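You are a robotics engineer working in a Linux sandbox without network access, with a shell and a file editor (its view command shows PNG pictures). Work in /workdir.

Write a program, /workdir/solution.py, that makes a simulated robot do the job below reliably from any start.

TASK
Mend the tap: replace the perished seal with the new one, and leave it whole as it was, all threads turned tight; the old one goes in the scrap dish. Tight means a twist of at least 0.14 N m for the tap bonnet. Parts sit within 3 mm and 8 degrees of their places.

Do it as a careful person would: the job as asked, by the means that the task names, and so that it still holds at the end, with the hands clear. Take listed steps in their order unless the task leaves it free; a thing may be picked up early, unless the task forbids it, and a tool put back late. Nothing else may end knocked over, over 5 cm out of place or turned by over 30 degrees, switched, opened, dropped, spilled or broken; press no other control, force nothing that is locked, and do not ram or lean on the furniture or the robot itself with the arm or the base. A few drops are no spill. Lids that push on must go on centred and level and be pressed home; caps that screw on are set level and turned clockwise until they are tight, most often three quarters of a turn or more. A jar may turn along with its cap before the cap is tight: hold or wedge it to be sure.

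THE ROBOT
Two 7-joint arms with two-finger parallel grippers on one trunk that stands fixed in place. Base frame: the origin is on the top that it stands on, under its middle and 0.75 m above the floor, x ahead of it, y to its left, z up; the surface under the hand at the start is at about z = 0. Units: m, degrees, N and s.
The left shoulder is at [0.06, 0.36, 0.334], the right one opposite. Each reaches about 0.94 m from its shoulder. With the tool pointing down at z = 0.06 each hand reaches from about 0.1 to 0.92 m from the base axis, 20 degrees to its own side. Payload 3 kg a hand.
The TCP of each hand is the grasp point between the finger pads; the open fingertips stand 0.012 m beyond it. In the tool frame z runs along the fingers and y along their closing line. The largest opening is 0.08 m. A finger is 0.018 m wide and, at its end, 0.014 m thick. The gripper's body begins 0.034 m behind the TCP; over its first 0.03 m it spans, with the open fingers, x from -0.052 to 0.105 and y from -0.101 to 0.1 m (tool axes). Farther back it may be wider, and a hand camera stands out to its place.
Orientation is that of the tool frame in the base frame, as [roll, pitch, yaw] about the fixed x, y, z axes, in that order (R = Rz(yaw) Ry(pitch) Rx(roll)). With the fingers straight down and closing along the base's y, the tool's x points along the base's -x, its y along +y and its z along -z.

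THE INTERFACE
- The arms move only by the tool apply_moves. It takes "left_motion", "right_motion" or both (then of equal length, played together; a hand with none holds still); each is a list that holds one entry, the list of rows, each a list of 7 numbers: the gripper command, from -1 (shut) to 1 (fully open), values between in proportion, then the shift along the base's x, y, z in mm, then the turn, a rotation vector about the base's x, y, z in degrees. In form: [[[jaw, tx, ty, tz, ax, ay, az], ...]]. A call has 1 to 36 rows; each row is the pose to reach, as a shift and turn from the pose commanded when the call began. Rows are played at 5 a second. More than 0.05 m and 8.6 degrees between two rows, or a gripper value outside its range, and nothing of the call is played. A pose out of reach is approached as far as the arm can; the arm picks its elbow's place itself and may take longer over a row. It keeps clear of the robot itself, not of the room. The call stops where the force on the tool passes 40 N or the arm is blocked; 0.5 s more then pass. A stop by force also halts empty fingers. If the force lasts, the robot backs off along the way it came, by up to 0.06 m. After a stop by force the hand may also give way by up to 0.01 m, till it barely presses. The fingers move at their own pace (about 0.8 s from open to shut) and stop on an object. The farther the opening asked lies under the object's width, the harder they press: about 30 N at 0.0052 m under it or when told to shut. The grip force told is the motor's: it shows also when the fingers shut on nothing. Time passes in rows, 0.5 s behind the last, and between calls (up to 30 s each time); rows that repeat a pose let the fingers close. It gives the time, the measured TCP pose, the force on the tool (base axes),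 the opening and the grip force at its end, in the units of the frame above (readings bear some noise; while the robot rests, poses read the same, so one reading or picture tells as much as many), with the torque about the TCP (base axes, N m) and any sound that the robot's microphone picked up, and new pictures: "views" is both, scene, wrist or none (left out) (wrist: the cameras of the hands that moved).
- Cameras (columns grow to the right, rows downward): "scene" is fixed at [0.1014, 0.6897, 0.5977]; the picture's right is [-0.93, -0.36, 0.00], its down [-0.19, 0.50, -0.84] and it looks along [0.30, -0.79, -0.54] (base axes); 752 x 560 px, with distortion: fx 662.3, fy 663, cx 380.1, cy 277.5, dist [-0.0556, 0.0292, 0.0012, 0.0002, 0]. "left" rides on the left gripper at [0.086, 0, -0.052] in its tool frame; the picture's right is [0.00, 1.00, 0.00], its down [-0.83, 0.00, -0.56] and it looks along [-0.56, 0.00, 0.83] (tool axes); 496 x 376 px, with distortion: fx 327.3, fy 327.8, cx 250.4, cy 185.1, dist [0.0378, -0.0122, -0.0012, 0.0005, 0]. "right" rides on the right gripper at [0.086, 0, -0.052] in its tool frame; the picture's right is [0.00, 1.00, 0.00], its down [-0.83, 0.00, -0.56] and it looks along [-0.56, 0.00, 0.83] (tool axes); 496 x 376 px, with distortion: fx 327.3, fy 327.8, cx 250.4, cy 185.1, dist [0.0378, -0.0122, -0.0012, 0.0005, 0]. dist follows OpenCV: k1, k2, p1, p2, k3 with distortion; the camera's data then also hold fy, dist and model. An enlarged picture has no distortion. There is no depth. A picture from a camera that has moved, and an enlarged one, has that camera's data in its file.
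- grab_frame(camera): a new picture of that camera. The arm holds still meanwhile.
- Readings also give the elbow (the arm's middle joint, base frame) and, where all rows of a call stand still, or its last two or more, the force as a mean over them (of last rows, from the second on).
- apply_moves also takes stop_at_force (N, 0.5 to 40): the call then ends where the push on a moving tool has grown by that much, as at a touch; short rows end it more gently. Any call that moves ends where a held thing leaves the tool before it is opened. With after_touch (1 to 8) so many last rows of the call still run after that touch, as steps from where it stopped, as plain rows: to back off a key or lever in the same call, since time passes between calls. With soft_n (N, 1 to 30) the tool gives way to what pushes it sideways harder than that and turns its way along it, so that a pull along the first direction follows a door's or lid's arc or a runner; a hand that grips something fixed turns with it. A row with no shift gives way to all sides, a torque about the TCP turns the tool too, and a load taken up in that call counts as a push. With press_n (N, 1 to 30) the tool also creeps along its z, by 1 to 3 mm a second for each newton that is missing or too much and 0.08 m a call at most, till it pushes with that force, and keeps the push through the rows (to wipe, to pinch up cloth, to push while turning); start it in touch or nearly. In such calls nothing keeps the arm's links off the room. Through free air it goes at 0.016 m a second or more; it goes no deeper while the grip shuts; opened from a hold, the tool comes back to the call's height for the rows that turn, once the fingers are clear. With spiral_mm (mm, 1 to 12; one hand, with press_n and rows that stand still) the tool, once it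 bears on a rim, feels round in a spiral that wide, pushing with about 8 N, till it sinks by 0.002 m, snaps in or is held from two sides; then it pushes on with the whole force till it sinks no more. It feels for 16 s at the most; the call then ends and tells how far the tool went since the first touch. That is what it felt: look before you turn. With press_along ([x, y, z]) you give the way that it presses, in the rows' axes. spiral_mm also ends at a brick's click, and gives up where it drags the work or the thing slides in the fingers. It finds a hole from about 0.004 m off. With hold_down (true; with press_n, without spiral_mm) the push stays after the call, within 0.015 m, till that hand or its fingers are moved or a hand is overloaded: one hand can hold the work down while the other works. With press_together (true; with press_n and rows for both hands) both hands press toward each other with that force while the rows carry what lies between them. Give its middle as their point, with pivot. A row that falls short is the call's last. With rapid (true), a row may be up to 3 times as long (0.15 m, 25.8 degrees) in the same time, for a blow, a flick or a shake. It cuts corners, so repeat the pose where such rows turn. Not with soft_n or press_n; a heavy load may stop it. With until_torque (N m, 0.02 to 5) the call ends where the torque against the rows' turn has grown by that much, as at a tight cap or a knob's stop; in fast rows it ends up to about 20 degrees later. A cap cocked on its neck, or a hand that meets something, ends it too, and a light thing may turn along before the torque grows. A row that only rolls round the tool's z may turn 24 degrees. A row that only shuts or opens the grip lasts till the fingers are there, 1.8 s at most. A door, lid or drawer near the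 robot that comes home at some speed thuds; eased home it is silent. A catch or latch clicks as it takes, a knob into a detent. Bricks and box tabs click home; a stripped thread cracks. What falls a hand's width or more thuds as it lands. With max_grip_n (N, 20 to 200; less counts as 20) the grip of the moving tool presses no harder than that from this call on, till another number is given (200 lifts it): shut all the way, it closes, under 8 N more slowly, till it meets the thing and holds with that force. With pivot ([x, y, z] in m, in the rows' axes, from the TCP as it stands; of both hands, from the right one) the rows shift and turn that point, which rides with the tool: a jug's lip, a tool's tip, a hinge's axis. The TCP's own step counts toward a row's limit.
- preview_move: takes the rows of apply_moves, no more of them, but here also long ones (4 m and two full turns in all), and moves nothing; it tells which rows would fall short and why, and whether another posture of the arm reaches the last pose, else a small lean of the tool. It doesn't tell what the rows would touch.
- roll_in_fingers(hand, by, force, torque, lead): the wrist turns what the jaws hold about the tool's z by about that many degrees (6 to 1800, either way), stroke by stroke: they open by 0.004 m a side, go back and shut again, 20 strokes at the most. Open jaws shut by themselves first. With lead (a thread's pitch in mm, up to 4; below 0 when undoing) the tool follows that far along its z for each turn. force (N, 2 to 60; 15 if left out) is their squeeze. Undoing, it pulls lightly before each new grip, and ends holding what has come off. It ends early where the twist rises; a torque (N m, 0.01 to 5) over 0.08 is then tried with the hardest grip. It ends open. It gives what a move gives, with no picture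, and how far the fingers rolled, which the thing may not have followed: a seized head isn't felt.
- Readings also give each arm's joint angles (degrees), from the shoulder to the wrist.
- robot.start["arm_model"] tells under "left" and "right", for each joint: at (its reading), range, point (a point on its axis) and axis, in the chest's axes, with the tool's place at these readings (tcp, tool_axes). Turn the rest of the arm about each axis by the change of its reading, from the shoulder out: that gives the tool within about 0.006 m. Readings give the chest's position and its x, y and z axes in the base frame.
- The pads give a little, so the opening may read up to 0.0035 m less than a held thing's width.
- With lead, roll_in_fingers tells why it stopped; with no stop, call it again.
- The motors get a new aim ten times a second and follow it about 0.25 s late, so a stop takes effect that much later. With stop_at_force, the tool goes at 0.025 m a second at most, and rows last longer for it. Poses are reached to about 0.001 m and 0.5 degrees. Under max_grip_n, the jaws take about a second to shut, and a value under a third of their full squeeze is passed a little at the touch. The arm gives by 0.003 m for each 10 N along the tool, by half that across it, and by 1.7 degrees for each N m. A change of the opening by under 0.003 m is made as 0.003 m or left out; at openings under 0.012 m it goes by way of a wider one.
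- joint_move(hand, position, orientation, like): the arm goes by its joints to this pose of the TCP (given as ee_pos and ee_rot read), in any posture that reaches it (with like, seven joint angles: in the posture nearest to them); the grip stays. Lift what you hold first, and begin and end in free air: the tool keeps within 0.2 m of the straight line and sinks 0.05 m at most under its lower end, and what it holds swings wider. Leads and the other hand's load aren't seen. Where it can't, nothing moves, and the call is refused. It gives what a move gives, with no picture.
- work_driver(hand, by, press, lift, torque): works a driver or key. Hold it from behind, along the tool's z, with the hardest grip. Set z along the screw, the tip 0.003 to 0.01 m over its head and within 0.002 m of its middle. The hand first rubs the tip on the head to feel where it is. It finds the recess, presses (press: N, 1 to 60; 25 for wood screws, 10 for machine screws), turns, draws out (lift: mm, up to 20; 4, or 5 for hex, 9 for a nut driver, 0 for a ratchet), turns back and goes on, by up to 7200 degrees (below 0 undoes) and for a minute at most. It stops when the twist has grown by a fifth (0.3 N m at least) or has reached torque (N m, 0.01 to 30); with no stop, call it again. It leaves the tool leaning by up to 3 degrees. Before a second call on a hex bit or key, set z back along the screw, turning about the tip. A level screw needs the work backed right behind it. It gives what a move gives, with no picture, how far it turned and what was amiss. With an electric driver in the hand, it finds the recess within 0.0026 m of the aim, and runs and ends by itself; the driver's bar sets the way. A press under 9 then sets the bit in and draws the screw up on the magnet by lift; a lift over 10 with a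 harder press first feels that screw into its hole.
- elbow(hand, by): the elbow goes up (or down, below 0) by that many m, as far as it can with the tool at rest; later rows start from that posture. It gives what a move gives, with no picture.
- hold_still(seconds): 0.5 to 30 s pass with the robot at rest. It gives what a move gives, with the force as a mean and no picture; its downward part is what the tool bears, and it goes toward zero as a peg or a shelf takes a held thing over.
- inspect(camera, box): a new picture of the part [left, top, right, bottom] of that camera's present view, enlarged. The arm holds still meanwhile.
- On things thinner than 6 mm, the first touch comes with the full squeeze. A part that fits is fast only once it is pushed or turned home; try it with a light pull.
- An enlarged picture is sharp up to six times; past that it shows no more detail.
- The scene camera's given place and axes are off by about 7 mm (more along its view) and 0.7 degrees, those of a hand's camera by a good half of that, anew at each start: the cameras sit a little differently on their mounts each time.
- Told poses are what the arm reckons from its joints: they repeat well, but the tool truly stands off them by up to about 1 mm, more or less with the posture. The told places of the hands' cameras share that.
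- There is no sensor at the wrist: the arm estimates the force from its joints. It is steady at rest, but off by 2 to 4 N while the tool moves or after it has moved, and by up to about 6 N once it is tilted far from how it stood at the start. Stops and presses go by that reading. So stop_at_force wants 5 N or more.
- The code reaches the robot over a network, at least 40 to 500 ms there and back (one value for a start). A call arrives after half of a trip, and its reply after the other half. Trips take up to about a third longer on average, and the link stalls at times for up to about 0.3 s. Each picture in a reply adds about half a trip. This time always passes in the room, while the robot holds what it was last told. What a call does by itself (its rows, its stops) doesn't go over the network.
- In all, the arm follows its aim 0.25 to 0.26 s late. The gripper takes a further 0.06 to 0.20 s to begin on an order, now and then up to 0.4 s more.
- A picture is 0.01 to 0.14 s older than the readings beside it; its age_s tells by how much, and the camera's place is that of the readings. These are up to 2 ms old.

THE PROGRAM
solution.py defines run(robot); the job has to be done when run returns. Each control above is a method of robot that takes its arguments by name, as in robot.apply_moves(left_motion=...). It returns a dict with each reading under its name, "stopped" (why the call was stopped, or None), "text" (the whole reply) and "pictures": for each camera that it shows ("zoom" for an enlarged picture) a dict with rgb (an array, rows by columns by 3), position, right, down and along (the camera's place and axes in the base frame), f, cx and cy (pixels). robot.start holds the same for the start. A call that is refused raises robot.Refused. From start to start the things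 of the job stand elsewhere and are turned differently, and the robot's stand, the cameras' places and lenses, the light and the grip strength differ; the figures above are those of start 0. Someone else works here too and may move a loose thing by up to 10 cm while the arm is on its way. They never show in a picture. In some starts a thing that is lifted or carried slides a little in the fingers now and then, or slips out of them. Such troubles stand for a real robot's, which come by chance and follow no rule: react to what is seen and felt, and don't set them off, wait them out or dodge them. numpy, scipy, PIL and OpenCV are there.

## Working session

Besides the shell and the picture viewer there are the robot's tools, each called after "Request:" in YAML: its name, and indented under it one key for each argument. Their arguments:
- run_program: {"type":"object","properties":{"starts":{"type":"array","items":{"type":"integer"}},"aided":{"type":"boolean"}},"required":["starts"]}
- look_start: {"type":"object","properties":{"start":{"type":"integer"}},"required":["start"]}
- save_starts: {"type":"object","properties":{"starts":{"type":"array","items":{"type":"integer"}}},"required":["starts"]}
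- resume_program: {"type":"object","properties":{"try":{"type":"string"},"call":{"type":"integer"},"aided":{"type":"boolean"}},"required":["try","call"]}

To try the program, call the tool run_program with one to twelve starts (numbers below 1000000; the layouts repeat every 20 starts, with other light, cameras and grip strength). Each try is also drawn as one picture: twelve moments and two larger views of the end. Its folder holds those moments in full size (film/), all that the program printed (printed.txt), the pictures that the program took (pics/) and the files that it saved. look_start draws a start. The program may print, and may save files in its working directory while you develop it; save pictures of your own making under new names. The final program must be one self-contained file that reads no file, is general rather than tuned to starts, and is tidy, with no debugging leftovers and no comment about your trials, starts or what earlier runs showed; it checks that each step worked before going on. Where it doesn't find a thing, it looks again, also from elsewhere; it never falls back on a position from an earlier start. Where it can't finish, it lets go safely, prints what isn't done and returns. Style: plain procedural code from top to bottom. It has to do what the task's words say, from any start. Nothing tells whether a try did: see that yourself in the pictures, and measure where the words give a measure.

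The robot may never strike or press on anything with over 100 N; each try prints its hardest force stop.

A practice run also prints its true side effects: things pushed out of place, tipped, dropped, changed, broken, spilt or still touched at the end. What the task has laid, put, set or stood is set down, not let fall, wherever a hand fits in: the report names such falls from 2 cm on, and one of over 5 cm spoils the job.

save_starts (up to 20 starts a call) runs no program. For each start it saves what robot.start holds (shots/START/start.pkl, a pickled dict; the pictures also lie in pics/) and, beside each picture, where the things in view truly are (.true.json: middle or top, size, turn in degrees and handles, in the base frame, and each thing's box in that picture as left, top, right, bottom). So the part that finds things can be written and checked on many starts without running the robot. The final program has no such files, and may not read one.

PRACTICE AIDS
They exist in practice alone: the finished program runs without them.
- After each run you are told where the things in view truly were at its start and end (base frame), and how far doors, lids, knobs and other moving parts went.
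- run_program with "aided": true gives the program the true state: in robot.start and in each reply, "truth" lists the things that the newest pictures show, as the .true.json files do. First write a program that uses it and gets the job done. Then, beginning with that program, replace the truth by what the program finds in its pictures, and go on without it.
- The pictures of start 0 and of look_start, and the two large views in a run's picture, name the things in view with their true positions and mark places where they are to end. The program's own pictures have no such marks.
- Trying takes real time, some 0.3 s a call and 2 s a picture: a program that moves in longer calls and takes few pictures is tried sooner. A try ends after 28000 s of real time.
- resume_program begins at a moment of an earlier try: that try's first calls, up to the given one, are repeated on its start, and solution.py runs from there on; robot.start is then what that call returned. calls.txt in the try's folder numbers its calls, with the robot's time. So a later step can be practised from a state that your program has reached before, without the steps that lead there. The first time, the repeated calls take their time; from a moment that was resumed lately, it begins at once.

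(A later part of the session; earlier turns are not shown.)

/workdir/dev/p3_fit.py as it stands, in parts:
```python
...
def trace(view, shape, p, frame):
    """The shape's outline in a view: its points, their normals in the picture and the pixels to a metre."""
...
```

```bash
cd /workdir && cat dev/p6_job.py
```

```text
# ---------------------------------------------------------------- looking round

def twisted(hand):
    return (np.abs(arms[hand]["joints"][:3]) > (130, 70, 130)).any()


def park(robot, hand):
    """Take a hand aside and raise its elbow. An arm whose shoulder has turned about must be stretched out for that."""
    arm = arms[hand]
    if np.linalg.norm(arm["p"] - rest(hand)[0]) < 0.02:
        return
    play(robot, hand, route(hand, rest(hand)))
    if arm["joints"][1] > 0:
        shift(robot, hand, (0, SIDE[hand] * 0.28, -0.07), 0.04)
        for _ in range(2):
            take_in(robot.elbow(hand=hand, by=0.3))
        go(robot, hand, *rest(hand), 0.04)
    if abs(arm["joints"][2]) > 25:
        take_in(robot.elbow(hand=hand, by=0.3))


def travel(robot, hand, p, frame):
    """Get the other hand out of the way and take this one to a pose."""
    park(robot, OTHER[hand])
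    if twisted(hand) and not arms[hand]["held"]:
        park(robot, hand)
    world.update(hand=hand, trying=(hand, p, frame))
    play(robot, hand, route(hand, (p, frame)))


def survey(robot):
    """Look down on the bench with both hands, from another place each time. Returns the two views."""
    for _ in range(3):
        x, y = ((0.375, 0.17), (0.38, 0.3), (0.33, 0.22))[world["surveys"] % 3]
        world["surveys"] += 1
        for hand in sorted(HANDS, key=lambda hand: SIDE[hand] * arms[hand]["p"][1]):
            arms[hand]["gap"] = 0.08
            play(robot, hand, route(hand, (np.array([x, SIDE[hand] * y, 0.53]), downward(0, 30))))
        views = [wide(robot, hand) for hand in HANDS]
        for view in views:
            if "calibrated" not in arms[view["hand"]]:
                calibrate(view)
        if read_bench(views):
            return views
    raise RuntimeError("the tray, the tap or the dish is not to be seen")


def straighten(robot, hand):
    """Nudge a seal that may lean in the tap upright, by closing the fingers on its stem from two ways."""
    pose, arms[hand]["gap"] = arms[hand]["aim"], 0.06
    for swing in (45, -45):
        frame = downward(middle_yaw(hand, world["tap"]) + swing)
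        travel(robot, hand, at_height(world["tap"], 0.155), frame)
        if not go(robot, hand, at_height(world["tap"], 0.109), frame, 0.004, stop_at_force=8):
            jaws(robot, hand, 0, soft_n=4, max_grip_n=20)
            jaws(robot, hand, 0.06)
        go(robot, hand, at_height(world["tap"], 0.155), frame)
    travel(robot, hand, *pose)


def is_seated(robot, hand, name, fallen=False):
    """Look at the tap from close by and tell whether a part is down in its place there.
    A seal that fell in, or whose stem does not show upright, is straightened first."""
    height, steps = PARTS[name]["height"], np.linspace(-0.002, 0.002, 9)
    for least in (1 if fallen else 0.43, 0.4, 0.3):
        view = zoom(robot, hand, seat(name) + height / 2 * Z, 0.035 + height / 4)
        find_tap(view)
        if name != "bonnet" and not shows_in_tap(view, name):
            return False
        note("stem", match_edges(view, STEM, seat(name), np.eye(3), lattice(steps, steps, [0]))[0]) if "seal" in name else 0
        if "seal" not in name or match_edges(view, STEM, seat(name), np.eye(3), lattice(steps, steps, [0]))[0] > least:
            return True
        straighten(robot, hand)
    return False


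def look_at(robot, hand, name, yaw):
    """Go over a part and see just how it stands."""
    for _ in range(3):
        centre = middle(name, world["parts"][name])
        arms[hand]["gap"] = 0.06
        travel(robot, hand, *viewpoint(hand, centre, yaw))
        if name in world["seated"] and is_seated(robot, hand, name):
            return
        world["seated"].discard(name)
        pose = sight([zoom(robot, hand, centre, 0.035 + PARTS[name]["height"] / 4)], name, centre)[1]
        if pose is None:
            world["misses"].append((name, centre))
            raise RuntimeError(f"the {name} is not where it was")
        world["parts"][name] = pose
        if np.linalg.norm(middle(name, pose) - centre) < 0.012:
            return


def candidates(robot, views, name):
    """Places on the bench where the overhead views hint at a part, those near its last place first."""
    last = world["last"].get(name, world["tap"])
    tiles = world["tray"][0] + lattice([-0.08, 0.08], [-0.22, 0, 0.22], [0]) @ world["tray"][1].T
    tiles = [at_height(last, 0), *tiles[np.argsort(apart(tiles, last))]]
    tried = []
    for tile in [None] * (name != "spring") + tiles:
        for view in views:
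            view = view if tile is None else zoom(robot, view["hand"], tile, 0.11)
            places = [on_level(view, pixel, 0.02) for pixel in marks(view, name)]
            for p in [p for p in places if inset("tray", p) > -0.16 and before_leaflet(p)][:5]:
                if all(apart(p, q) > 0.02 for q in tried):
                    tried.append(p)
                    yield p


def seek(robot, name):
    """Find a part whose place is not known: in the tap if it was last right over that, else anywhere on the bench."""
    last = world["last"].get(name)
    if name != "bonnet" and last is not None and apart(last, world["tap"]) < 0.05:
        survey(robot)
        hand = handiest(world["tap"])
        arms[hand]["gap"] = 0.06
        travel(robot, hand, *viewpoint(hand, at_height(world["tap"], 0.098), yaw_of(arms[hand]["frame"])))
        if is_seated(robot, hand, name, fallen=True):
            world["seated"].add(name)
            set_tap(world["tap"])
            return
    best = (0, None)
    for count, p in enumerate(candidates(robot, survey(robot), name)):
        score, pose = sight([zoom(robot, hand, p, 0.06) for hand in HANDS], name, p)
        if pose is not None:
            score -= 0.08 * sum(who == name and apart(q, middle(name, pose)) < 0.02 for who, q in world["misses"])
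            best = max(best, (score, pose), key=lambda found: found[0])
        if best[0] > 0.35 - 0.004 * count:
            break
    if best[1] is None:
        raise RuntimeError(f"the {name} is not to be seen")
    world["parts"][name] = best[1]
    look_at(robot, handiest(best[1][0]), name, 0)


def get_bearings(robot):
    """Find the bench's things and the tap's handle, and true up the cameras on the bonnet."""
    for hand in HANDS:
        shift(robot, hand, max(0.33 - arms[hand]["p"][2], 0) * Z, 0.03)
    views = survey(robot)
    world["seated"] = {"bonnet", "spring", "old seal"}
    set_tap(world["tap"])
    look_at(robot, handiest(world["tap"]), "bonnet", 0)
    pose = world["parts"]["bonnet"]
    for view in views:
        true_up(view, BONNET, *pose)
    read_bench(views)
    world["parts"]["bonnet"] = pose
    world.update(handle=heading(pose[1][:, 0]), wound=THREAD)
    for p in candidates(robot, views, "new seal"):
        world["parts"]["new seal"] = at_height(p, floor_at(p)), np.eye(3)
        break


# ---------------------------------------------------------------- the bonnet's thread

# The thread's length in degrees, its lead, and a twist that is safely over the 0.14 N m asked for.
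THREAD, LEAD, TIGHT = 1080, 0.002, 0.21


def wrist_angle(hand):
    return wrap(yaw_of(arms[hand]["frame"]) - middle_yaw(hand, world["tap"]))


def handle_height():
    return PARTS["bonnet"]["seat"] + PARTS["bonnet"]["grip"] + LEAD * np.clip(THREAD - world["wound"], 0, THREAD) / 360


def roll(robot, hand, by, lead=0.0, pace=20, **options):
    p, frame = arms[hand]["aim"]
    angles = np.linspace(0, by, int(abs(by) / pace) + 2)[1:]
    play(robot, hand, [(p + lead * angle / 360 * Z, turn(Z, angle) @ frame) for angle in angles], **options)


def wind(robot, hand, by, **options):
    """Turn the gripped bonnet clockwise along its thread, and count how far it went."""
    before = wrist_angle(hand)
    roll(robot, hand, -by, LEAD, **options)
    world["wound"] += before - wrist_angle(hand)


def ungrip(robot, hand):
    """Let go of the handle. Returns the clockwise twist that the hand had on it."""
    before = arms[hand]["torque"][2]
    jaws(robot, hand, 0.036)
    return before - arms[hand]["torque"][2]


def regrip(robot, hand, by, force):
    """Turn the open hand and take the handle again."""
    arm = arms[hand]
    frame = downward(yaw_of(arm["frame"]) + by)
    roll(robot, hand, by)
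    go(robot, hand, at_height(world["tap"], handle_height()), frame)
    jaws(robot, hand, 0, soft_n=4, max_grip_n=force)
    if not 0.006 < arm["opening"] < 0.012:
        raise RuntimeError("the fingers are not on the handle")


def holds_fast(robot, hand):
    """Try the gripped bonnet with a light pull."""
    pose = arms[hand]["aim"]
    fast = shift(robot, hand, 0.005 * Z, 0.0015, stop_at_force=7)
    if fast:
        go(robot, hand, *pose)
    return fast


def unscrew(robot, hand):
    """Turn the gripped bonnet till it lifts.
    A thread that has only just caught must be turned in a little before it comes off."""
    for _ in range(16):
        if world["wound"] < -15:
            if not holds_fast(robot, hand):
                return
            wind(robot, hand, 40, until_torque=0.4)
            world["wound"] = 120
        if wrist_angle(hand) > 70:
            ungrip(robot, hand)
            regrip(robot, hand, -180, 40)
        wind(robot, hand, -min(90 - wrist_angle(hand), world["wound"] + 25), until_torque=0.45)
        if arms[hand]["opening"] > 0.012:
            break
    raise RuntimeError("the bonnet does not come off")


def screw_down(robot, hand):
    """Press the bonnet onto its thread and turn it till it is tight, with a grip so light that it cannot overdo it."""
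    world["wound"] = 0
    while world["wound"] < 200:
        wind(robot, hand, wrist_angle(hand) + 90, pace=15, press_n=6)
        ungrip(robot, hand)
        regrip(robot, hand, 180, 20)
    if not holds_fast(robot, hand):
        world["wound"] = 0
        shift(robot, hand, -0.005 * Z, 0.002)
        raise RuntimeError("the bonnet's thread did not catch")
    for _ in range(25):
        if world["wound"] < THREAD - 25:
            wind(robot, hand, min(wrist_angle(hand) + 90, THREAD - 15 - world["wound"]), until_torque=0.4)
        if world["wound"] >= THREAD - 25:
            wind(robot, hand, max(THREAD - world["wound"], 0) + 6, pace=2)
        twist = ungrip(robot, hand)
        note("wound", world["wound"], twist)
        if twist > TIGHT and world["wound"] > THREAD:
            return
        if twist > 2 * TIGHT:
            break
        regrip(robot, hand, 180 * (wrist_angle(hand) < -80), 20)
    raise RuntimeError("the bonnet did not come tight at the end of its thread")


# ---------------------------------------------------------------- moving the parts

def pick(robot, hand, grasp):
    arm, name, (p, frame) = arms[hand], grasp["name"], grasp["pose"]
    in_tap = on_tap(world["parts"][name])
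    arm["gap"] = grasp["gap"]
    travel(robot, hand, p - 0.045 * frame[:, 2], frame)
    world["trying"] = hand, p, frame
    go(robot, hand, p, frame, 0.004, stop_at_force=8)
    if np.linalg.norm(arm["p"] - p) > 0.003:
        raise RuntimeError(f"the fingers met something on their way to the {name}")
    jaws(robot, hand, 0, max_grip_n=20 if name == "old seal" else 40, **({"soft_n": 4} if in_tap else {}))
    least = 0.004 if grasp["kind"][0] == "loose" else 0.75 * grasp["width"] - 0.0015
    if not least < arm["opening"] < grasp["width"] + 0.003:
        world["misses"].append((name, p))
        raise RuntimeError(f"the fingers did not close on the {name}")
    world["seated"].discard(name)
    if in_tap and name == "bonnet":
        unscrew(robot, hand)
    del world["parts"][name]
    arm["held"] = {**grasp, "pose": (arm["p"], arm["frame"])}
    shift(robot, hand, -(0.06 + 0.02 * in_tap) * frame[:, 2])


def release(robot, hand):
    """Open the fingers and draw back."""
    arm = arms[hand]
    arm["held"] = None
    jaws(robot, hand, max(arm["gap"], arm["opening"] + 0.016 * (arm["gap"] == 0)))
    shift(robot, hand, -0.045 * arm["frame"][:, 2])


def set_down(robot, hand, p, frame):
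    """Lower the held part to this tool pose, till it touches, and let go."""
    arm, held = arms[hand], arms[hand]["held"]
    world["trying"] = hand, p, frame
    leeway = 0.012 + SLIDE * (held["kind"][0] == "slid")
    if not go(robot, hand, p + leeway * Z, frame, 0.005, stop_at_force=8):
        go(robot, hand, off_floor(p - 0.003 * Z, frame), frame, 0.0015, stop_at_force=5)
    note("set", 1000 * (arm["p"] - p))
    if arm["p"][2] > p[2] + leeway:
        raise RuntimeError(f"something is in the way of the {held['name']}")
    world["parts"][held["name"]] = carried(held, p, frame)
    release(robot, hand)


def insert(robot, hand):
    """Lower the held part into the tap; where it meets a rim too early, feel for the way in or try a little to the
    side. False if it has slid in the fingers meanwhile."""
    arm, held = arms[hand], arms[hand]["held"]
    name = held["name"]
    clear, home, leeway = {"new seal": (0.101, NECK_Z, 0.005), "spring": (0.128, 0.087, 0.0045),
                           "bonnet": (0.128, 0.087, 0.0035)}[name]
    find_tap(zoom(robot, hand, at_height(world["tap"], 0.09), 0.04))
    for x, y in ((0, 0), (1.5, 0), (-1.5, 0), (0, 1.2), (0, -1.2), (3, 0), (-3, 0), (2, 1), (-2, -1), (2, -1), (-2, 1)):
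        frame = turn(Z, heading(arm["aim"][1] @ held["frame"][:, 0])) @ held["frame"].T
        p = world["tap"] + frame @ (np.array([x, y, 0]) / 1000 - held["p"])
        go(robot, hand, p + clear * Z, frame, 0.008)
        go(robot, hand, p + (home - 0.004) * Z, frame, 0.0016, stop_at_force=6)
        note("insert", x, y, 1000 * (arm["p"] - p - home * Z))
        if name == "new seal" and arm["p"][2] - p[2] > home + leeway:
            play(robot, hand, [arm["aim"]] * 3, press_n=8, spiral_mm=4)
            note("spiral", 1000 * (arm["p"] - p - home * Z))
        if arm["p"][2] - p[2] < home + leeway:
            set_tap(carried(held, p, frame)[0])
            return True
        shift(robot, hand, (p[2] + clear + SLIDE - arm["p"][2]) * Z, 0.008)
        if has_slid(robot, hand):
            return False
    world["jammed"] = name != "new seal"
    raise RuntimeError(f"the {name} does not go into the tap")


def put(robot, hand, goal):
    """Take the held part to its goal, or to a free spot from which it can go on."""
    held = arms[hand]["held"]
    name = held["name"]
    for _ in range(5):
        _, (p, frame), place = destination(hand, held, goal, obstacles())
        if place == "tap" and name == "bonnet":
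            centre = middle_yaw(hand, p) + 40
            frame = downward(centre + wrap(world["handle"] - centre, 180))
        travel(robot, hand, p + 0.045 * Z, frame)
        if has_slid(robot, hand) or (place == "tap" and not insert(robot, hand)):
            continue
        if place == "tap":
            arms[hand]["held"], world["last"][name] = None, p
            if name == "bonnet":
                screw_down(robot, hand)
            world["seated"].add(name)
            set_tap(world["tap"])
            return release(robot, hand)
        view, before = wide(robot, hand), world["dish"]
        if place == "dish" and not find_rim([view], "dish", before[0], heading(before[1][:, 0]) + np.arange(-9, 10, 3)):
            raise RuntimeError("the dish is not where it was")
        spot = at_height(middle(name, carried(held, p, frame)), 0)
        patch = spot + np.vstack([ring(radius, TRAY_Z) for radius in (0.005, 0.012, 0.02)])
        green = coloured(sample(view, patch), "green").mean()
        note("spot", green, apart(world["dish"][0], before[0]))
        if floor_at(spot) == TRAY_Z and held["kind"][0] == "straight" and green < 0.7:
            world["bumps"] = np.vstack([world["bumps"], patch + 0.04 * Z])
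        elif apart(world["dish"][0], before[0]) < 0.008:
            return set_down(robot, hand, p, frame)
    raise RuntimeError(f"there is no clear place for the {name}")


def let_go(robot, hand):
    """Set down what a hand still holds and get it clear."""
    for attempt in range(4):
        try:
            if arms[hand]["held"]:
                shift(robot, hand, 0.04 * Z)
                put(robot, hand, "aside")
            elif arms[hand]["gap"] == 0 or (arms[hand]["p"][2] < 0.16 and not attempt):
                release(robot, hand)
            return park(robot, hand)
        except (RuntimeError, ValueError, cv2.error, robot.Refused) as trouble:
            print("Trouble:", trouble)
            world["balked"].append(world["trying"])


def forget(name):
    world["seated"].discard(name)
    if name in world["parts"]:
        world["last"][name] = middle(name, world["parts"].pop(name))


def is_at(name, goal):
    pose = world["parts"][name]
    if goal == "dish":
        return inset("dish", skin(name, *pose)).min() > 0
    return name in world["seated"] if goal == "tap" else not on_tap(pose)


def bring(robot, name, goal):
    """Bring a part aside, to the dish or to the tap, in as many moves as that takes. False if it did not get there."""
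    for _ in range(12):
        grasp = {"name": name}
        try:
            if "handle" not in world:
                get_bearings(robot)
            if world.pop("jammed", False):
                straighten(robot, handiest(world["tap"]))
            if name not in world["parts"]:
                seek(robot, name)
            if is_at(name, goal):
                return True
            hand, grasp, _ = plan(name, goal)
            look_at(robot, hand, grasp["name"], yaw_of(grasp["pose"][1]))
            hand, grasp, place = plan(name, goal)
            pick(robot, hand, grasp)
            put(robot, hand, place)
            look_at(robot, hand, grasp["name"], yaw_of(arms[hand]["frame"]))
        except (RuntimeError, ValueError, cv2.error, robot.Refused) as trouble:
            print("Trouble:", trouble)
            world["balked"].append(world["trying"])
            let_go(robot, world["hand"])
            forget(grasp["name"])
    return False


def run(robot):
    steps = [("bonnet", "aside", "take the bonnet off"), ("spring", "aside", "take the spring out"),
             ("old seal", "dish", "put the perished seal in the scrap dish"), ("new seal", "tap", "fit the new seal"),
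             ("spring", "tap", "put the spring back"), ("bonnet", "tap", "screw the bonnet on tight")]
    begin(robot)
    while steps and bring(robot, *steps[0][:2]):
        steps.pop(0)
    for hand in (world["hand"], OTHER[world["hand"]]):
        let_go(robot, hand)
    print("Not done: " + "; ".join(step[2] for step in steps) if steps else "The tap is mended.")
```

```bash
cd /workdir && ls; ls -d tries* runs* 2>/dev/null; cat dev/margins.py | head -40; cat dev/sum.sh
```

```text
__pycache__
build.sh
dev
final.py
pics
runs
shots
solution.py
start0
runs
import sys,re,glob,collections,numpy as np
D=collections.defaultdict(list)
for pat in sys.argv[1:]:
  for f in glob.glob(f'/workdir/runs/{pat}*/trace.txt'):
    r=f.split('/')[-2].replace('_start',':')
    for l in open(f):
        m=re.match(r'   n ([a-z ]+?) ([-\d.]+)(.*)',l)
        if not m: continue
        k,v,rest=m[1],float(m[2]),re.findall(r'-?\d+\.?\d*',m[3])
        if k=='seated' and rest: D['seal colour'].append((round(v+float(rest[0]),2),r)); D['seal rim'].append((float(rest[1]),r))
        elif k=='wound':
            D['twist tight' if v>1080 else 'twist free'].append((float(rest[0]),r))
            if v>1080: D['wound'].append((v,r))
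        elif k=='insert': D['insert z'].append((float(rest[-1]),r))
        else: D[k].append((v,r))
for k,v in D.items():
    v.sort(); print(k,len(v),'low',*[f'{a}@{b}' for a,b in v[:3]],'| med',v[len(v)//2][0],'| high',*[f'{a}@{b}' for a,b in v[-3:]])
for r in "$@"; do echo "== $r"; grep -E "^(   n|Trouble|Not|The|FAULT|   !)" $r/trace.txt | grep -vE "n (plate|dish|spot|wound [0-9]{3}\.|tap 0.[4-9][0-9]* \[ ?-?0\.[0-9]* +-?0\.)|n (spring|bonnet|... seal) 0.24$|thud|n plan|left the tool|can: row 1..$" | sed -E "s/^   n //; s/ +/ /g; s/'//g" | uniq | cut -c1-110 | tr '\n' '|' | cut -c1-${W:-2600}; echo; done
```

```bash
cd /workdir && python - <<'E'
import glob,re
out=[]
for f in sorted(glob.glob('runs/04[1-8]*/trace.txt')):
    L=[tuple(round(float(x),2) for x in l.split()[2:4]) for l in open(f) if l.startswith('   n wound')]
    L=[x for x in L if x[0]>1060]
    if L: print(f.split('/')[1],L)
E
```

```text
047_start1011 [(1084.9, 0.39)]
047_start1021 [(1085.3, 0.44)]
047_start1023 [(1085.1, 0.42)]
047_start1033 [(1085.1, 0.41)]
047_start1034 [(1084.9, 0.46)]
047_start1051 [(1085.1, 0.45)]
047_start1056 [(1084.8, 0.35)]
047_start1063 [(1085.2, 0.48)]
047_start1066 [(1085.1, 0.42)]
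047_start1075 [(1084.9, 0.36)]
047_start1094 [(1085.5, 0.43)]
047_start40 [(1085.3, 0.49)]
048_start2002 [(1085.0, 0.53)]
048_start2004 [(1085.1, 0.32)]
048_start2005 [(1084.8, 0.43)]
048_start2006 [(1085.1, 0.49)]
048_start2007 [(1085.2, 0.39)]
048_start2008 [(1084.9, 0.43)]
048_start2009 [(1085.2, 0.31)]
048_start2010 [(1085.3, 0.5)]
048_start2012 [(1084.7, 0.5)]
048_start2017 [(1084.9, 0.43)]
048_start2018 [(1085.1, 0.32)]
048_start2019 [(1084.9, 0.48)]
```

```bash
cd /workdir && sed -i 's/THREAD, LEAD, TIGHT = 1080, 0.002, 0.21/THREAD, LEAD, TIGHT = 1080, 0.002, 0.28/; s/if twist > 2 \* TIGHT:/if twist > 1.5 * TIGHT:/' dev/p6_job.py && python final.py && diff solution.py dev/clean_049.py; cp solution.py dev/clean_055.py; python -c "import ast;ast.parse(open('solution.py').read())"; grep -n "note(\|open(\|imwrite\|truth" solution.py
```

```text
unused set() undefined set() lines 1471 longest 120
1211c1211
< THREAD, LEAD, TIGHT = 1080, 0.002, 0.28
---
> THREAD, LEAD, TIGHT = 1080, 0.002, 0.21
1299c1299
<         if twist > 1.5 * TIGHT:
---
>         if twist > 2 * TIGHT:
```

Request:
run_program:
  starts: [3010,3011,3012,3013,3014,3015,3016,3017,3018,3019,3020,3021]

```text
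start 3010: the program ran to its end; ended at 352 s after 168 calls; force stops 0; side effects: none; picture: runs/055_start3010/film.png
truly, at the start (base frame, m): tap stand middle [0.373, -0.009, 0.049], turned -85.0 degrees; new seal middle [0.339, -0.244, 0.028], turned 11.0 degrees; tap bonnet middle [0.366, -0.009, 0.117], turned -85.0 degrees; tap scrap top [0.298, 0.161, 0.009], turned -89.0 degrees; tap leaflet middle [0.621, 0.088, 0.133], turned -87.0 degrees; scrap dish middle [0.298, 0.161, 0.016], turned -89.0 degrees; tap kit tray middle [0.345, -0.009, 0.007], turned -89.0 degrees
truly, at the end (base frame, m): tap stand middle [0.373, -0.009, 0.049], turned -85.0 degrees; new seal middle [0.366, -0.009, 0.098], turned 15.0 degrees; tap spring middle [0.366, -0.009, 0.098], turned -86.0 degrees; tap bonnet middle [0.366, -0.009, 0.117], turned -85.0 degrees; perished seal middle [0.295, 0.158, 0.032], turned -85.0 degrees; tap scrap top [0.298, 0.161, 0.009], turned -89.0 degrees
The tap is mended.

start 3011: the program ran to its end; ended at 370 s after 168 calls; force stops 0; side effects: none; picture: runs/055_start3011/film.png
truly, at the start (base frame, m): tap stand middle [0.32, 0.088, 0.049], turned -103.0 degrees; new seal middle [0.193, -0.154, 0.028], turned -178.0 degrees; tap bonnet middle [0.313, 0.09, 0.117], turned -103.0 degrees; tap scrap top [0.257, 0.251, 0.009], turned -91.0 degrees; tap leaflet middle [0.551, 0.015, 0.133], turned -86.0 degrees; scrap dish middle [0.257, 0.251, 0.016], turned -91.0 degrees
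truly, at the end (base frame, m): tap stand middle [0.32, 0.089, 0.049], turned -103.0 degrees; new seal middle [0.313, 0.091, 0.098], turned -178.0 degrees; tap bonnet middle [0.313, 0.09, 0.117], turned -105.0 degrees; perished seal middle [0.259, 0.252, 0.032], turned -162.0 degrees; tap scrap top [0.258, 0.251, 0.009], turned -91.0 degrees
The tap is mended.

start 3012: the program ran to its end; ended at 400 s after 165 calls; force stops 0; side effects: none; picture: runs/055_start3012/film.png
truly, at the start (base frame, m): tap stand middle [0.322, 0.09, 0.049], turned -82.0 degrees; new seal middle [0.218, 0.072, 0.028], turned -75.0 degrees; tap bonnet middle [0.314, 0.089, 0.117], turned -82.0 degrees; tap scrap top [0.234, 0.253, 0.009], turned -84.0 degrees; tap leaflet middle [0.564, 0.022, 0.133], turned -91.0 degrees; tap kit tray middle [0.295, 0.088, 0.007], turned -84.0 degrees
truly, at the end (base frame, m): tap stand middle [0.322, 0.09, 0.049], turned -82.0 degrees; new seal middle [0.314, 0.089, 0.098], turned -75.0 degrees; tap bonnet middle [0.314, 0.089, 0.117], turned -84.0 degrees; perished seal middle [0.236, 0.232, 0.032], turned -21.0 degrees; tap scrap top [0.234, 0.253, 0.009], turned -84.0 degrees
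The tap is mended.

start 3013: the program ran to its end; ended at 414 s after 169 calls; force stops 0; side effects: none; picture: runs/055_start3013/film.png
truly, at the start (base frame, m): tap stand middle [0.226, 0.008, 0.049], turned -82.0 degrees; new seal middle [0.147, -0.056, 0.028], turned 56.0 degrees; tap bonnet middle [0.218, 0.007, 0.117], turned -82.0 degrees; tap scrap top [0.158, 0.184, 0.009], turned -81.0 degrees; tap leaflet middle [0.507, 0.05, 0.133], turned -88.0 degrees
truly, at the end (base frame, m): tap stand middle [0.225, 0.008, 0.049], turned -82.0 degrees; new seal middle [0.218, 0.007, 0.098], turned 56.0 degrees; tap bonnet middle [0.218, 0.007, 0.117], turned -82.0 degrees; perished seal middle [0.16, 0.159, 0.032], turned -36.0 degrees; tap scrap top [0.159, 0.184, 0.009], turned -81.0 degrees
The tap is mended.

start 3014: the program ran to its end; ended at 395 s after 170 calls; force stops 0; side effects: none; picture: runs/055_start3014/film.png
truly, at the start (base frame, m): tap stand middle [0.314, 0.023, 0.049], turned -103.0 degrees; new seal middle [0.203, 0.022, 0.023], turned -122.0 degrees; tap bonnet middle [0.306, 0.024, 0.117], turned -103.0 degrees; tap scrap top [0.293, 0.23, 0.009], turned -90.0 degrees; tap leaflet middle [0.607, 0.149, 0.133], turned -97.0 degrees; tap kit tray middle [0.338, 0.06, 0.007], turned -90.0 degrees
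truly, at the end (base frame, m): tap stand middle [0.313, 0.023, 0.049], turned -103.0 degrees; tap spring middle [0.306, 0.024, 0.098], turned -133.0 degrees; tap bonnet middle [0.306, 0.025, 0.117], turned -106.0 degrees; perished seal middle [0.291, 0.232, 0.032], turned -119.0 degrees; tap scrap top [0.293, 0.23, 0.009], turned -90.0 degrees
The tap is mended.

start 3015: the program ran to its end; ended at 400 s after 174 calls; force stops 0; side effects: none; picture: runs/055_start3015/film.png
truly, at the start (base frame, m): tap stand middle [0.323, 0.045, 0.049], turned -98.0 degrees; new seal middle [0.255, -0.077, 0.028], turned 142.0 degrees; tap bonnet middle [0.316, 0.046, 0.117], turned -98.0 degrees; tap scrap top [0.238, 0.196, 0.009], turned -83.0 degrees; tap leaflet middle [0.578, 0.028, 0.133], turned -89.0 degrees; scrap dish middle [0.238, 0.196, 0.016], turned -83.0 degrees
truly, at the end (base frame, m): tap stand middle [0.323, 0.046, 0.049], turned -98.0 degrees; new seal middle [0.316, 0.047, 0.098], turned 143.0 degrees; tap bonnet middle [0.316, 0.047, 0.117], turned -100.0 degrees; perished seal middle [0.236, 0.197, 0.032], turned -98.0 degrees; tap scrap top [0.238, 0.196, 0.009], turned -83.0 degrees
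The tap is mended.

start 3016: the program ran to its end; ended at 428 s after 203 calls; force stops 0; side effects: none; picture: runs/055_start3016/film.png
truly, at the start (base frame, m): tap stand middle [0.343, 0.137, 0.049], turned -88.0 degrees; new seal middle [0.246, 0.22, 0.028], turned 104.0 degrees; tap bonnet middle [0.335, 0.137, 0.117], turned -88.0 degrees; tap scrap top [0.273, 0.307, 0.009], turned -84.0 degrees; tap leaflet middle [0.609, 0.097, 0.133], turned -94.0 degrees; scrap dish middle [0.273, 0.307, 0.016], turned -84.0 degrees; tap kit tray middle [0.335, 0.143, 0.007], turned -84.0 degrees
truly, at the end (base frame, m): tap stand middle [0.343, 0.137, 0.049], turned -88.0 degrees; new seal middle [0.336, 0.137, 0.098], turned 107.0 degrees; tap spring middle [0.335, 0.137, 0.098], turned -104.0 degrees; tap bonnet middle [0.335, 0.136, 0.117], turned -90.0 degrees; perished seal middle [0.271, 0.308, 0.032], turned -88.0 degrees; tap scrap top [0.273, 0.307, 0.009], turned -84.0 degrees
Trouble: the spring slipped out of the fingers
The tap is mended.

start 3017: the program ran to its end; ended at 358 s after 165 calls; force stops 0; side effects: none; picture: runs/055_start3017/film.png
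truly, at the start (base frame, m): tap stand middle [0.361, 0.079, 0.049], turned -81.0 degrees; new seal middle [0.293, -0.038, 0.028], turned -28.0 degrees; tap bonnet middle [0.354, 0.077, 0.117], turned -81.0 degrees; tap scrap top [0.302, 0.226, 0.009], turned -87.0 degrees; tap leaflet middle [0.618, 0.01, 0.133], turned -86.0 degrees; scrap dish middle [0.302, 0.226, 0.016], turned -87.0 degrees; tap kit tray middle [0.357, 0.059, 0.007], turned -87.0 degrees
truly, at the end (base frame, m): tap stand middle [0.361, 0.078, 0.049], turned -81.0 degrees; new seal middle [0.353, 0.076, 0.098], turned -30.0 degrees; tap bonnet middle [0.353, 0.077, 0.117], turned -82.0 degrees; perished seal middle [0.3, 0.225, 0.032], turned -50.0 degrees; tap scrap top [0.302, 0.226, 0.009], turned -87.0 degrees
The tap is mended.

start 3018: the program ran to its end; ended at 351 s after 165 calls; force stops 0; side effects: none; picture: runs/055_start3018/film.png
truly, at the start (base frame, m): tap stand middle [0.291, -0.137, 0.049], turned -112.0 degrees; new seal middle [0.181, -0.093, 0.028], turned 22.0 degrees; tap bonnet middle [0.284, -0.134, 0.117], turned -112.0 degrees; tap scrap top [0.211, 0.068, 0.009], turned -87.0 degrees; tap leaflet middle [0.514, -0.065, 0.133], turned -91.0 degrees
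truly, at the end (base frame, m): tap stand middle [0.291, -0.137, 0.049], turned -112.0 degrees; new seal middle [0.284, -0.135, 0.098], turned 22.0 degrees; tap spring middle [0.284, -0.135, 0.098], turned -127.0 degrees; tap bonnet middle [0.284, -0.134, 0.117], turned -113.0 degrees; perished seal middle [0.212, 0.046, 0.032], turned -83.0 degrees; tap scrap top [0.211, 0.068, 0.009], turned -87.0 degrees
The tap is mended.

start 3019: the program ran to its end; ended at 409 s after 177 calls; force stops 0; side effects: none; picture: runs/055_start3019/film.png
truly, at the start (base frame, m): tap stand middle [0.322, -0.045, 0.049], turned -102.0 degrees; new seal middle [0.192, -0.042, 0.028], turned 139.0 degrees; tap bonnet middle [0.315, -0.043, 0.117], turned -102.0 degrees; tap scrap top [0.233, 0.155, 0.009], turned -85.0 degrees; tap leaflet middle [0.578, -0.043, 0.133], turned -89.0 degrees; scrap dish middle [0.233, 0.155, 0.016], turned -85.0 degrees; tap kit tray middle [0.293, -0.01, 0.007], turned -85.0 degrees
truly, at the end (base frame, m): tap stand middle [0.322, -0.045, 0.049], turned -102.0 degrees; tap bonnet middle [0.315, -0.043, 0.117], turned -105.0 degrees; perished seal middle [0.232, 0.155, 0.032], turned -74.0 degrees; tap scrap top [0.233, 0.155, 0.009], turned -85.0 degrees
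The tap is mended.

start 3020: the program ran to its end; ended at 346 s after 168 calls; force stops 0; side effects: none; picture: runs/055_start3020/film.png
truly, at the start (base frame, m): tap stand middle [0.346, -0.018, 0.049], turned -97.0 degrees; new seal middle [0.262, -0.203, 0.028], turned -134.0 degrees; tap bonnet middle [0.339, -0.017, 0.117], turned -97.0 degrees; tap scrap top [0.306, 0.179, 0.009], turned -89.0 degrees; tap leaflet middle [0.598, -0.063, 0.133], turned -91.0 degrees; tap kit tray middle [0.354, 0.01, 0.007], turned -89.0 degrees
truly, at the end (base frame, m): tap stand middle [0.346, -0.018, 0.049], turned -97.0 degrees; new seal middle [0.339, -0.018, 0.098], turned -134.0 degrees; tap spring middle [0.34, -0.018, 0.098], turned -155.0 degrees; tap bonnet middle [0.339, -0.017, 0.117], turned -98.0 degrees; perished seal middle [0.306, 0.179, 0.032], turned -97.0 degrees; tap scrap top [0.306, 0.179, 0.009], turned -89.0 degrees
The tap is mended.

start 3021: the program ran to its end; ended at 384 s after 167 calls; force stops 0; side effects: none; picture: runs/055_start3021/film.png
truly, at the start (base frame, m): tap stand middle [0.317, 0.051, 0.049], turned -86.0 degrees; new seal middle [0.254, -0.139, 0.028], turned 76.0 degrees; tap bonnet middle [0.309, 0.05, 0.117], turned -86.0 degrees; tap scrap top [0.261, 0.265, 0.009], turned -88.0 degrees; tap leaflet middle [0.571, 0.03, 0.133], turned -93.0 degrees; scrap dish middle [0.261, 0.265, 0.016], turned -88.0 degrees
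truly, at the end (base frame, m): tap stand middle [0.316, 0.051, 0.049], turned -86.0 degrees; new seal middle [0.309, 0.051, 0.098], turned 76.0 degrees; tap bonnet middle [0.309, 0.05, 0.117], turned -86.0 degrees; perished seal middle [0.261, 0.245, 0.032], turned -115.0 degrees; tap scrap top [0.261, 0.265, 0.009], turned -88.0 degrees
The tap is mended.
```

```bash
cd /workdir && cat dev/tile.py; python dev/tile.py 055 3011 3012 3013 3014 3015 3017 3019 3021
```

```text
import sys, cv2, numpy as np, glob
run=sys.argv[1]; ims=[]
for n in sys.argv[2:]:
    f=glob.glob(f'/workdir/runs/{run}/pics/{int(n):03d}_*.png')[0]
    im=cv2.imread(f); im=cv2.resize(im,(400,303),interpolation=cv2.INTER_AREA)
    im=np.clip(im*1.4,0,255).astype(np.uint8)
    cv2.putText(im,f.split('/')[-1][:-4],(4,16),0,0.55,(0,255,255),1); ims.append(im)
c=min(4,len(ims))
while len(ims)%c: ims.append(ims[0]*0)
cv2.imwrite('/workdir/pics/tile.png',np.vstack([np.hstack(ims[i:i+c]) for i in range(0,len(ims),c)]))
Traceback (most recent call last):
  File "/workdir/dev/tile.py", line 4, in <module>
    f=glob.glob(f'/workdir/runs/{run}/pics/{int(n):03d}_*.png')[0]
      ~~~~~~~~~~~~~~~~~~~~~~~~~~~~~~~~~~~~~~~~~~~~~~~~~~~~~~~~~^^^
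IndexError: list index out of range
```

View /workdir/pics/tile.png

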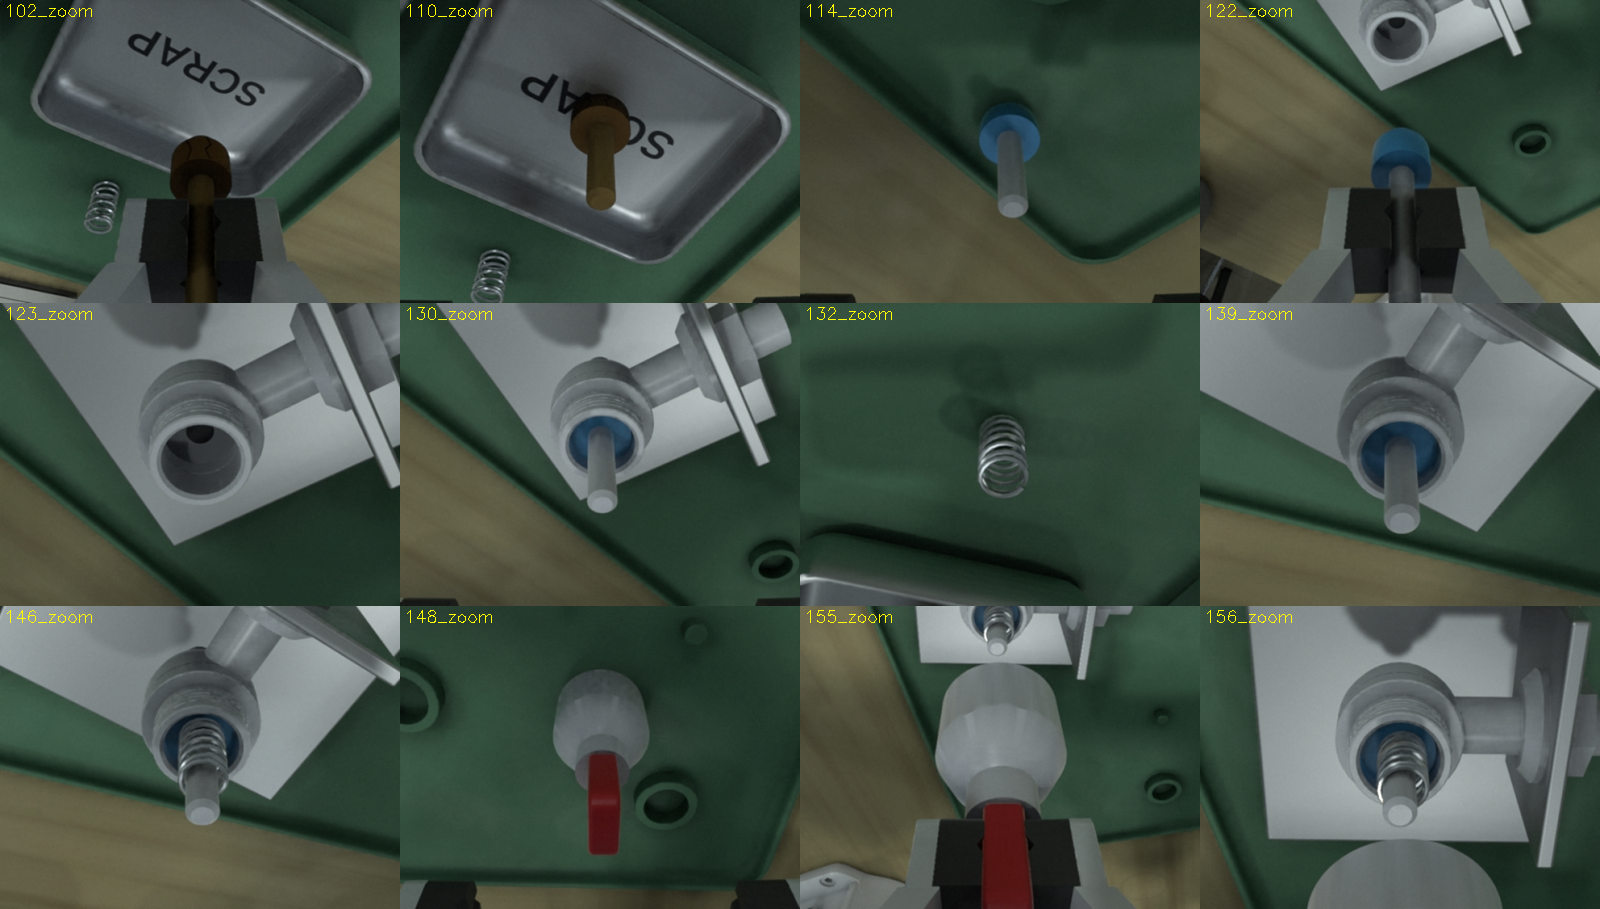

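```bash
cd /workdir && cat > dev/ends.py <<'E'
import sys, cv2, numpy as np, glob
ims=[]
for d in sorted(glob.glob(f'/workdir/runs/{sys.argv[1]}_start*')):
    fs=sorted(glob.glob(d+'/pics/*_zoom.png'))
    for f in fs[-2:]:
        im=cv2.imread(f); h,w=im.shape[:2]
        im=im[:, w//2-int(h*0.45):w//2+int(h*0.45)]
        im=cv2.resize(im,(243,270),interpolation=cv2.INTER_AREA)
        im=np.clip(im*1.3,0,255).astype(np.uint8)
        cv2.putText(im,d.split('start')[-1]+' '+f.split('/')[-1][:3],(4,16),0,0.55,(0,255,255),2); ims.append(im)
c=6
while len(ims)%c: ims.append(ims[0]*0)
cv2.imwrite('/workdir/pics/ends.png',np.vstack([np.hstack(ims[i:i+c]) for i in range(0,len(ims),c)]))
E
python dev/ends.py 055; ls runs/055_start3016; head -c 1500 runs/055_start3016/calls.txt
```

```text
calls.txt
film
film.png
pics
printed.txt
solution.py
1 0.8 s apply_moves
2 1.6 s apply_moves
3 4.8 s apply_moves
4 8.5 s apply_moves
5 8.6 s grab_frame
6 8.8 s grab_frame
7 14.7 s apply_moves
8 19.1 s apply_moves
9 19.2 s inspect
10 25.1 s apply_moves
11 25.2 s inspect
12 27.4 s apply_moves
13 31.0 s apply_moves
14 33.0 s apply_moves
15 35.2 s apply_moves
16 37.1 s apply_moves
17 39.7 s apply_moves
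18 40.5 s apply_moves
19 42.9 s apply_moves
20 45.3 s apply_moves
21 46.5 s apply_moves
22 49.1 s apply_moves
23 49.9 s apply_moves
24 52.1 s apply_moves
25 54.8 s apply_moves
26 56.2 s apply_moves
27 58.8 s apply_moves
28 59.6 s apply_moves
29 61.6 s apply_moves
30 64.0 s apply_moves
31 65.4 s apply_moves
32 68.1 s apply_moves
33 69.0 s apply_moves
34 71.0 s apply_moves
35 73.8 s apply_moves
36 75.2 s apply_moves
37 77.8 s apply_moves
38 78.6 s apply_moves
39 80.6 s apply_moves
40 83.0 s apply_moves
41 84.6 s apply_moves
42 87.2 s apply_moves
43 88.0 s apply_moves
44 90.0 s apply_moves
45 91.8 s apply_moves
46 93.4 s apply_moves
47 95.8 s apply_moves
48 100.1 s apply_moves
49 100.2 s inspect
50 100.4 s grab_frame
51 102.8 s apply_moves
52 106.2 s apply_moves
53 107.4 s apply_moves
54 109.0 s apply_moves
55 110.6 s apply_moves
56 110.7 s inspect
57 113.3 s apply_moves
58 113.5 s inspect
59 115.4 s apply_moves
60 119.1 s apply_moves
61 121.1 s apply_moves
62 123.5 s apply_moves
63 127.0 s apply_moves
64 127.1 s grab_frame
65 129.6 s apply_moves
66 132.5 s apply_moves
67 133.7 s apply_moves
68 135.3 s apply_moves
69 137.0 s apply_moves
```

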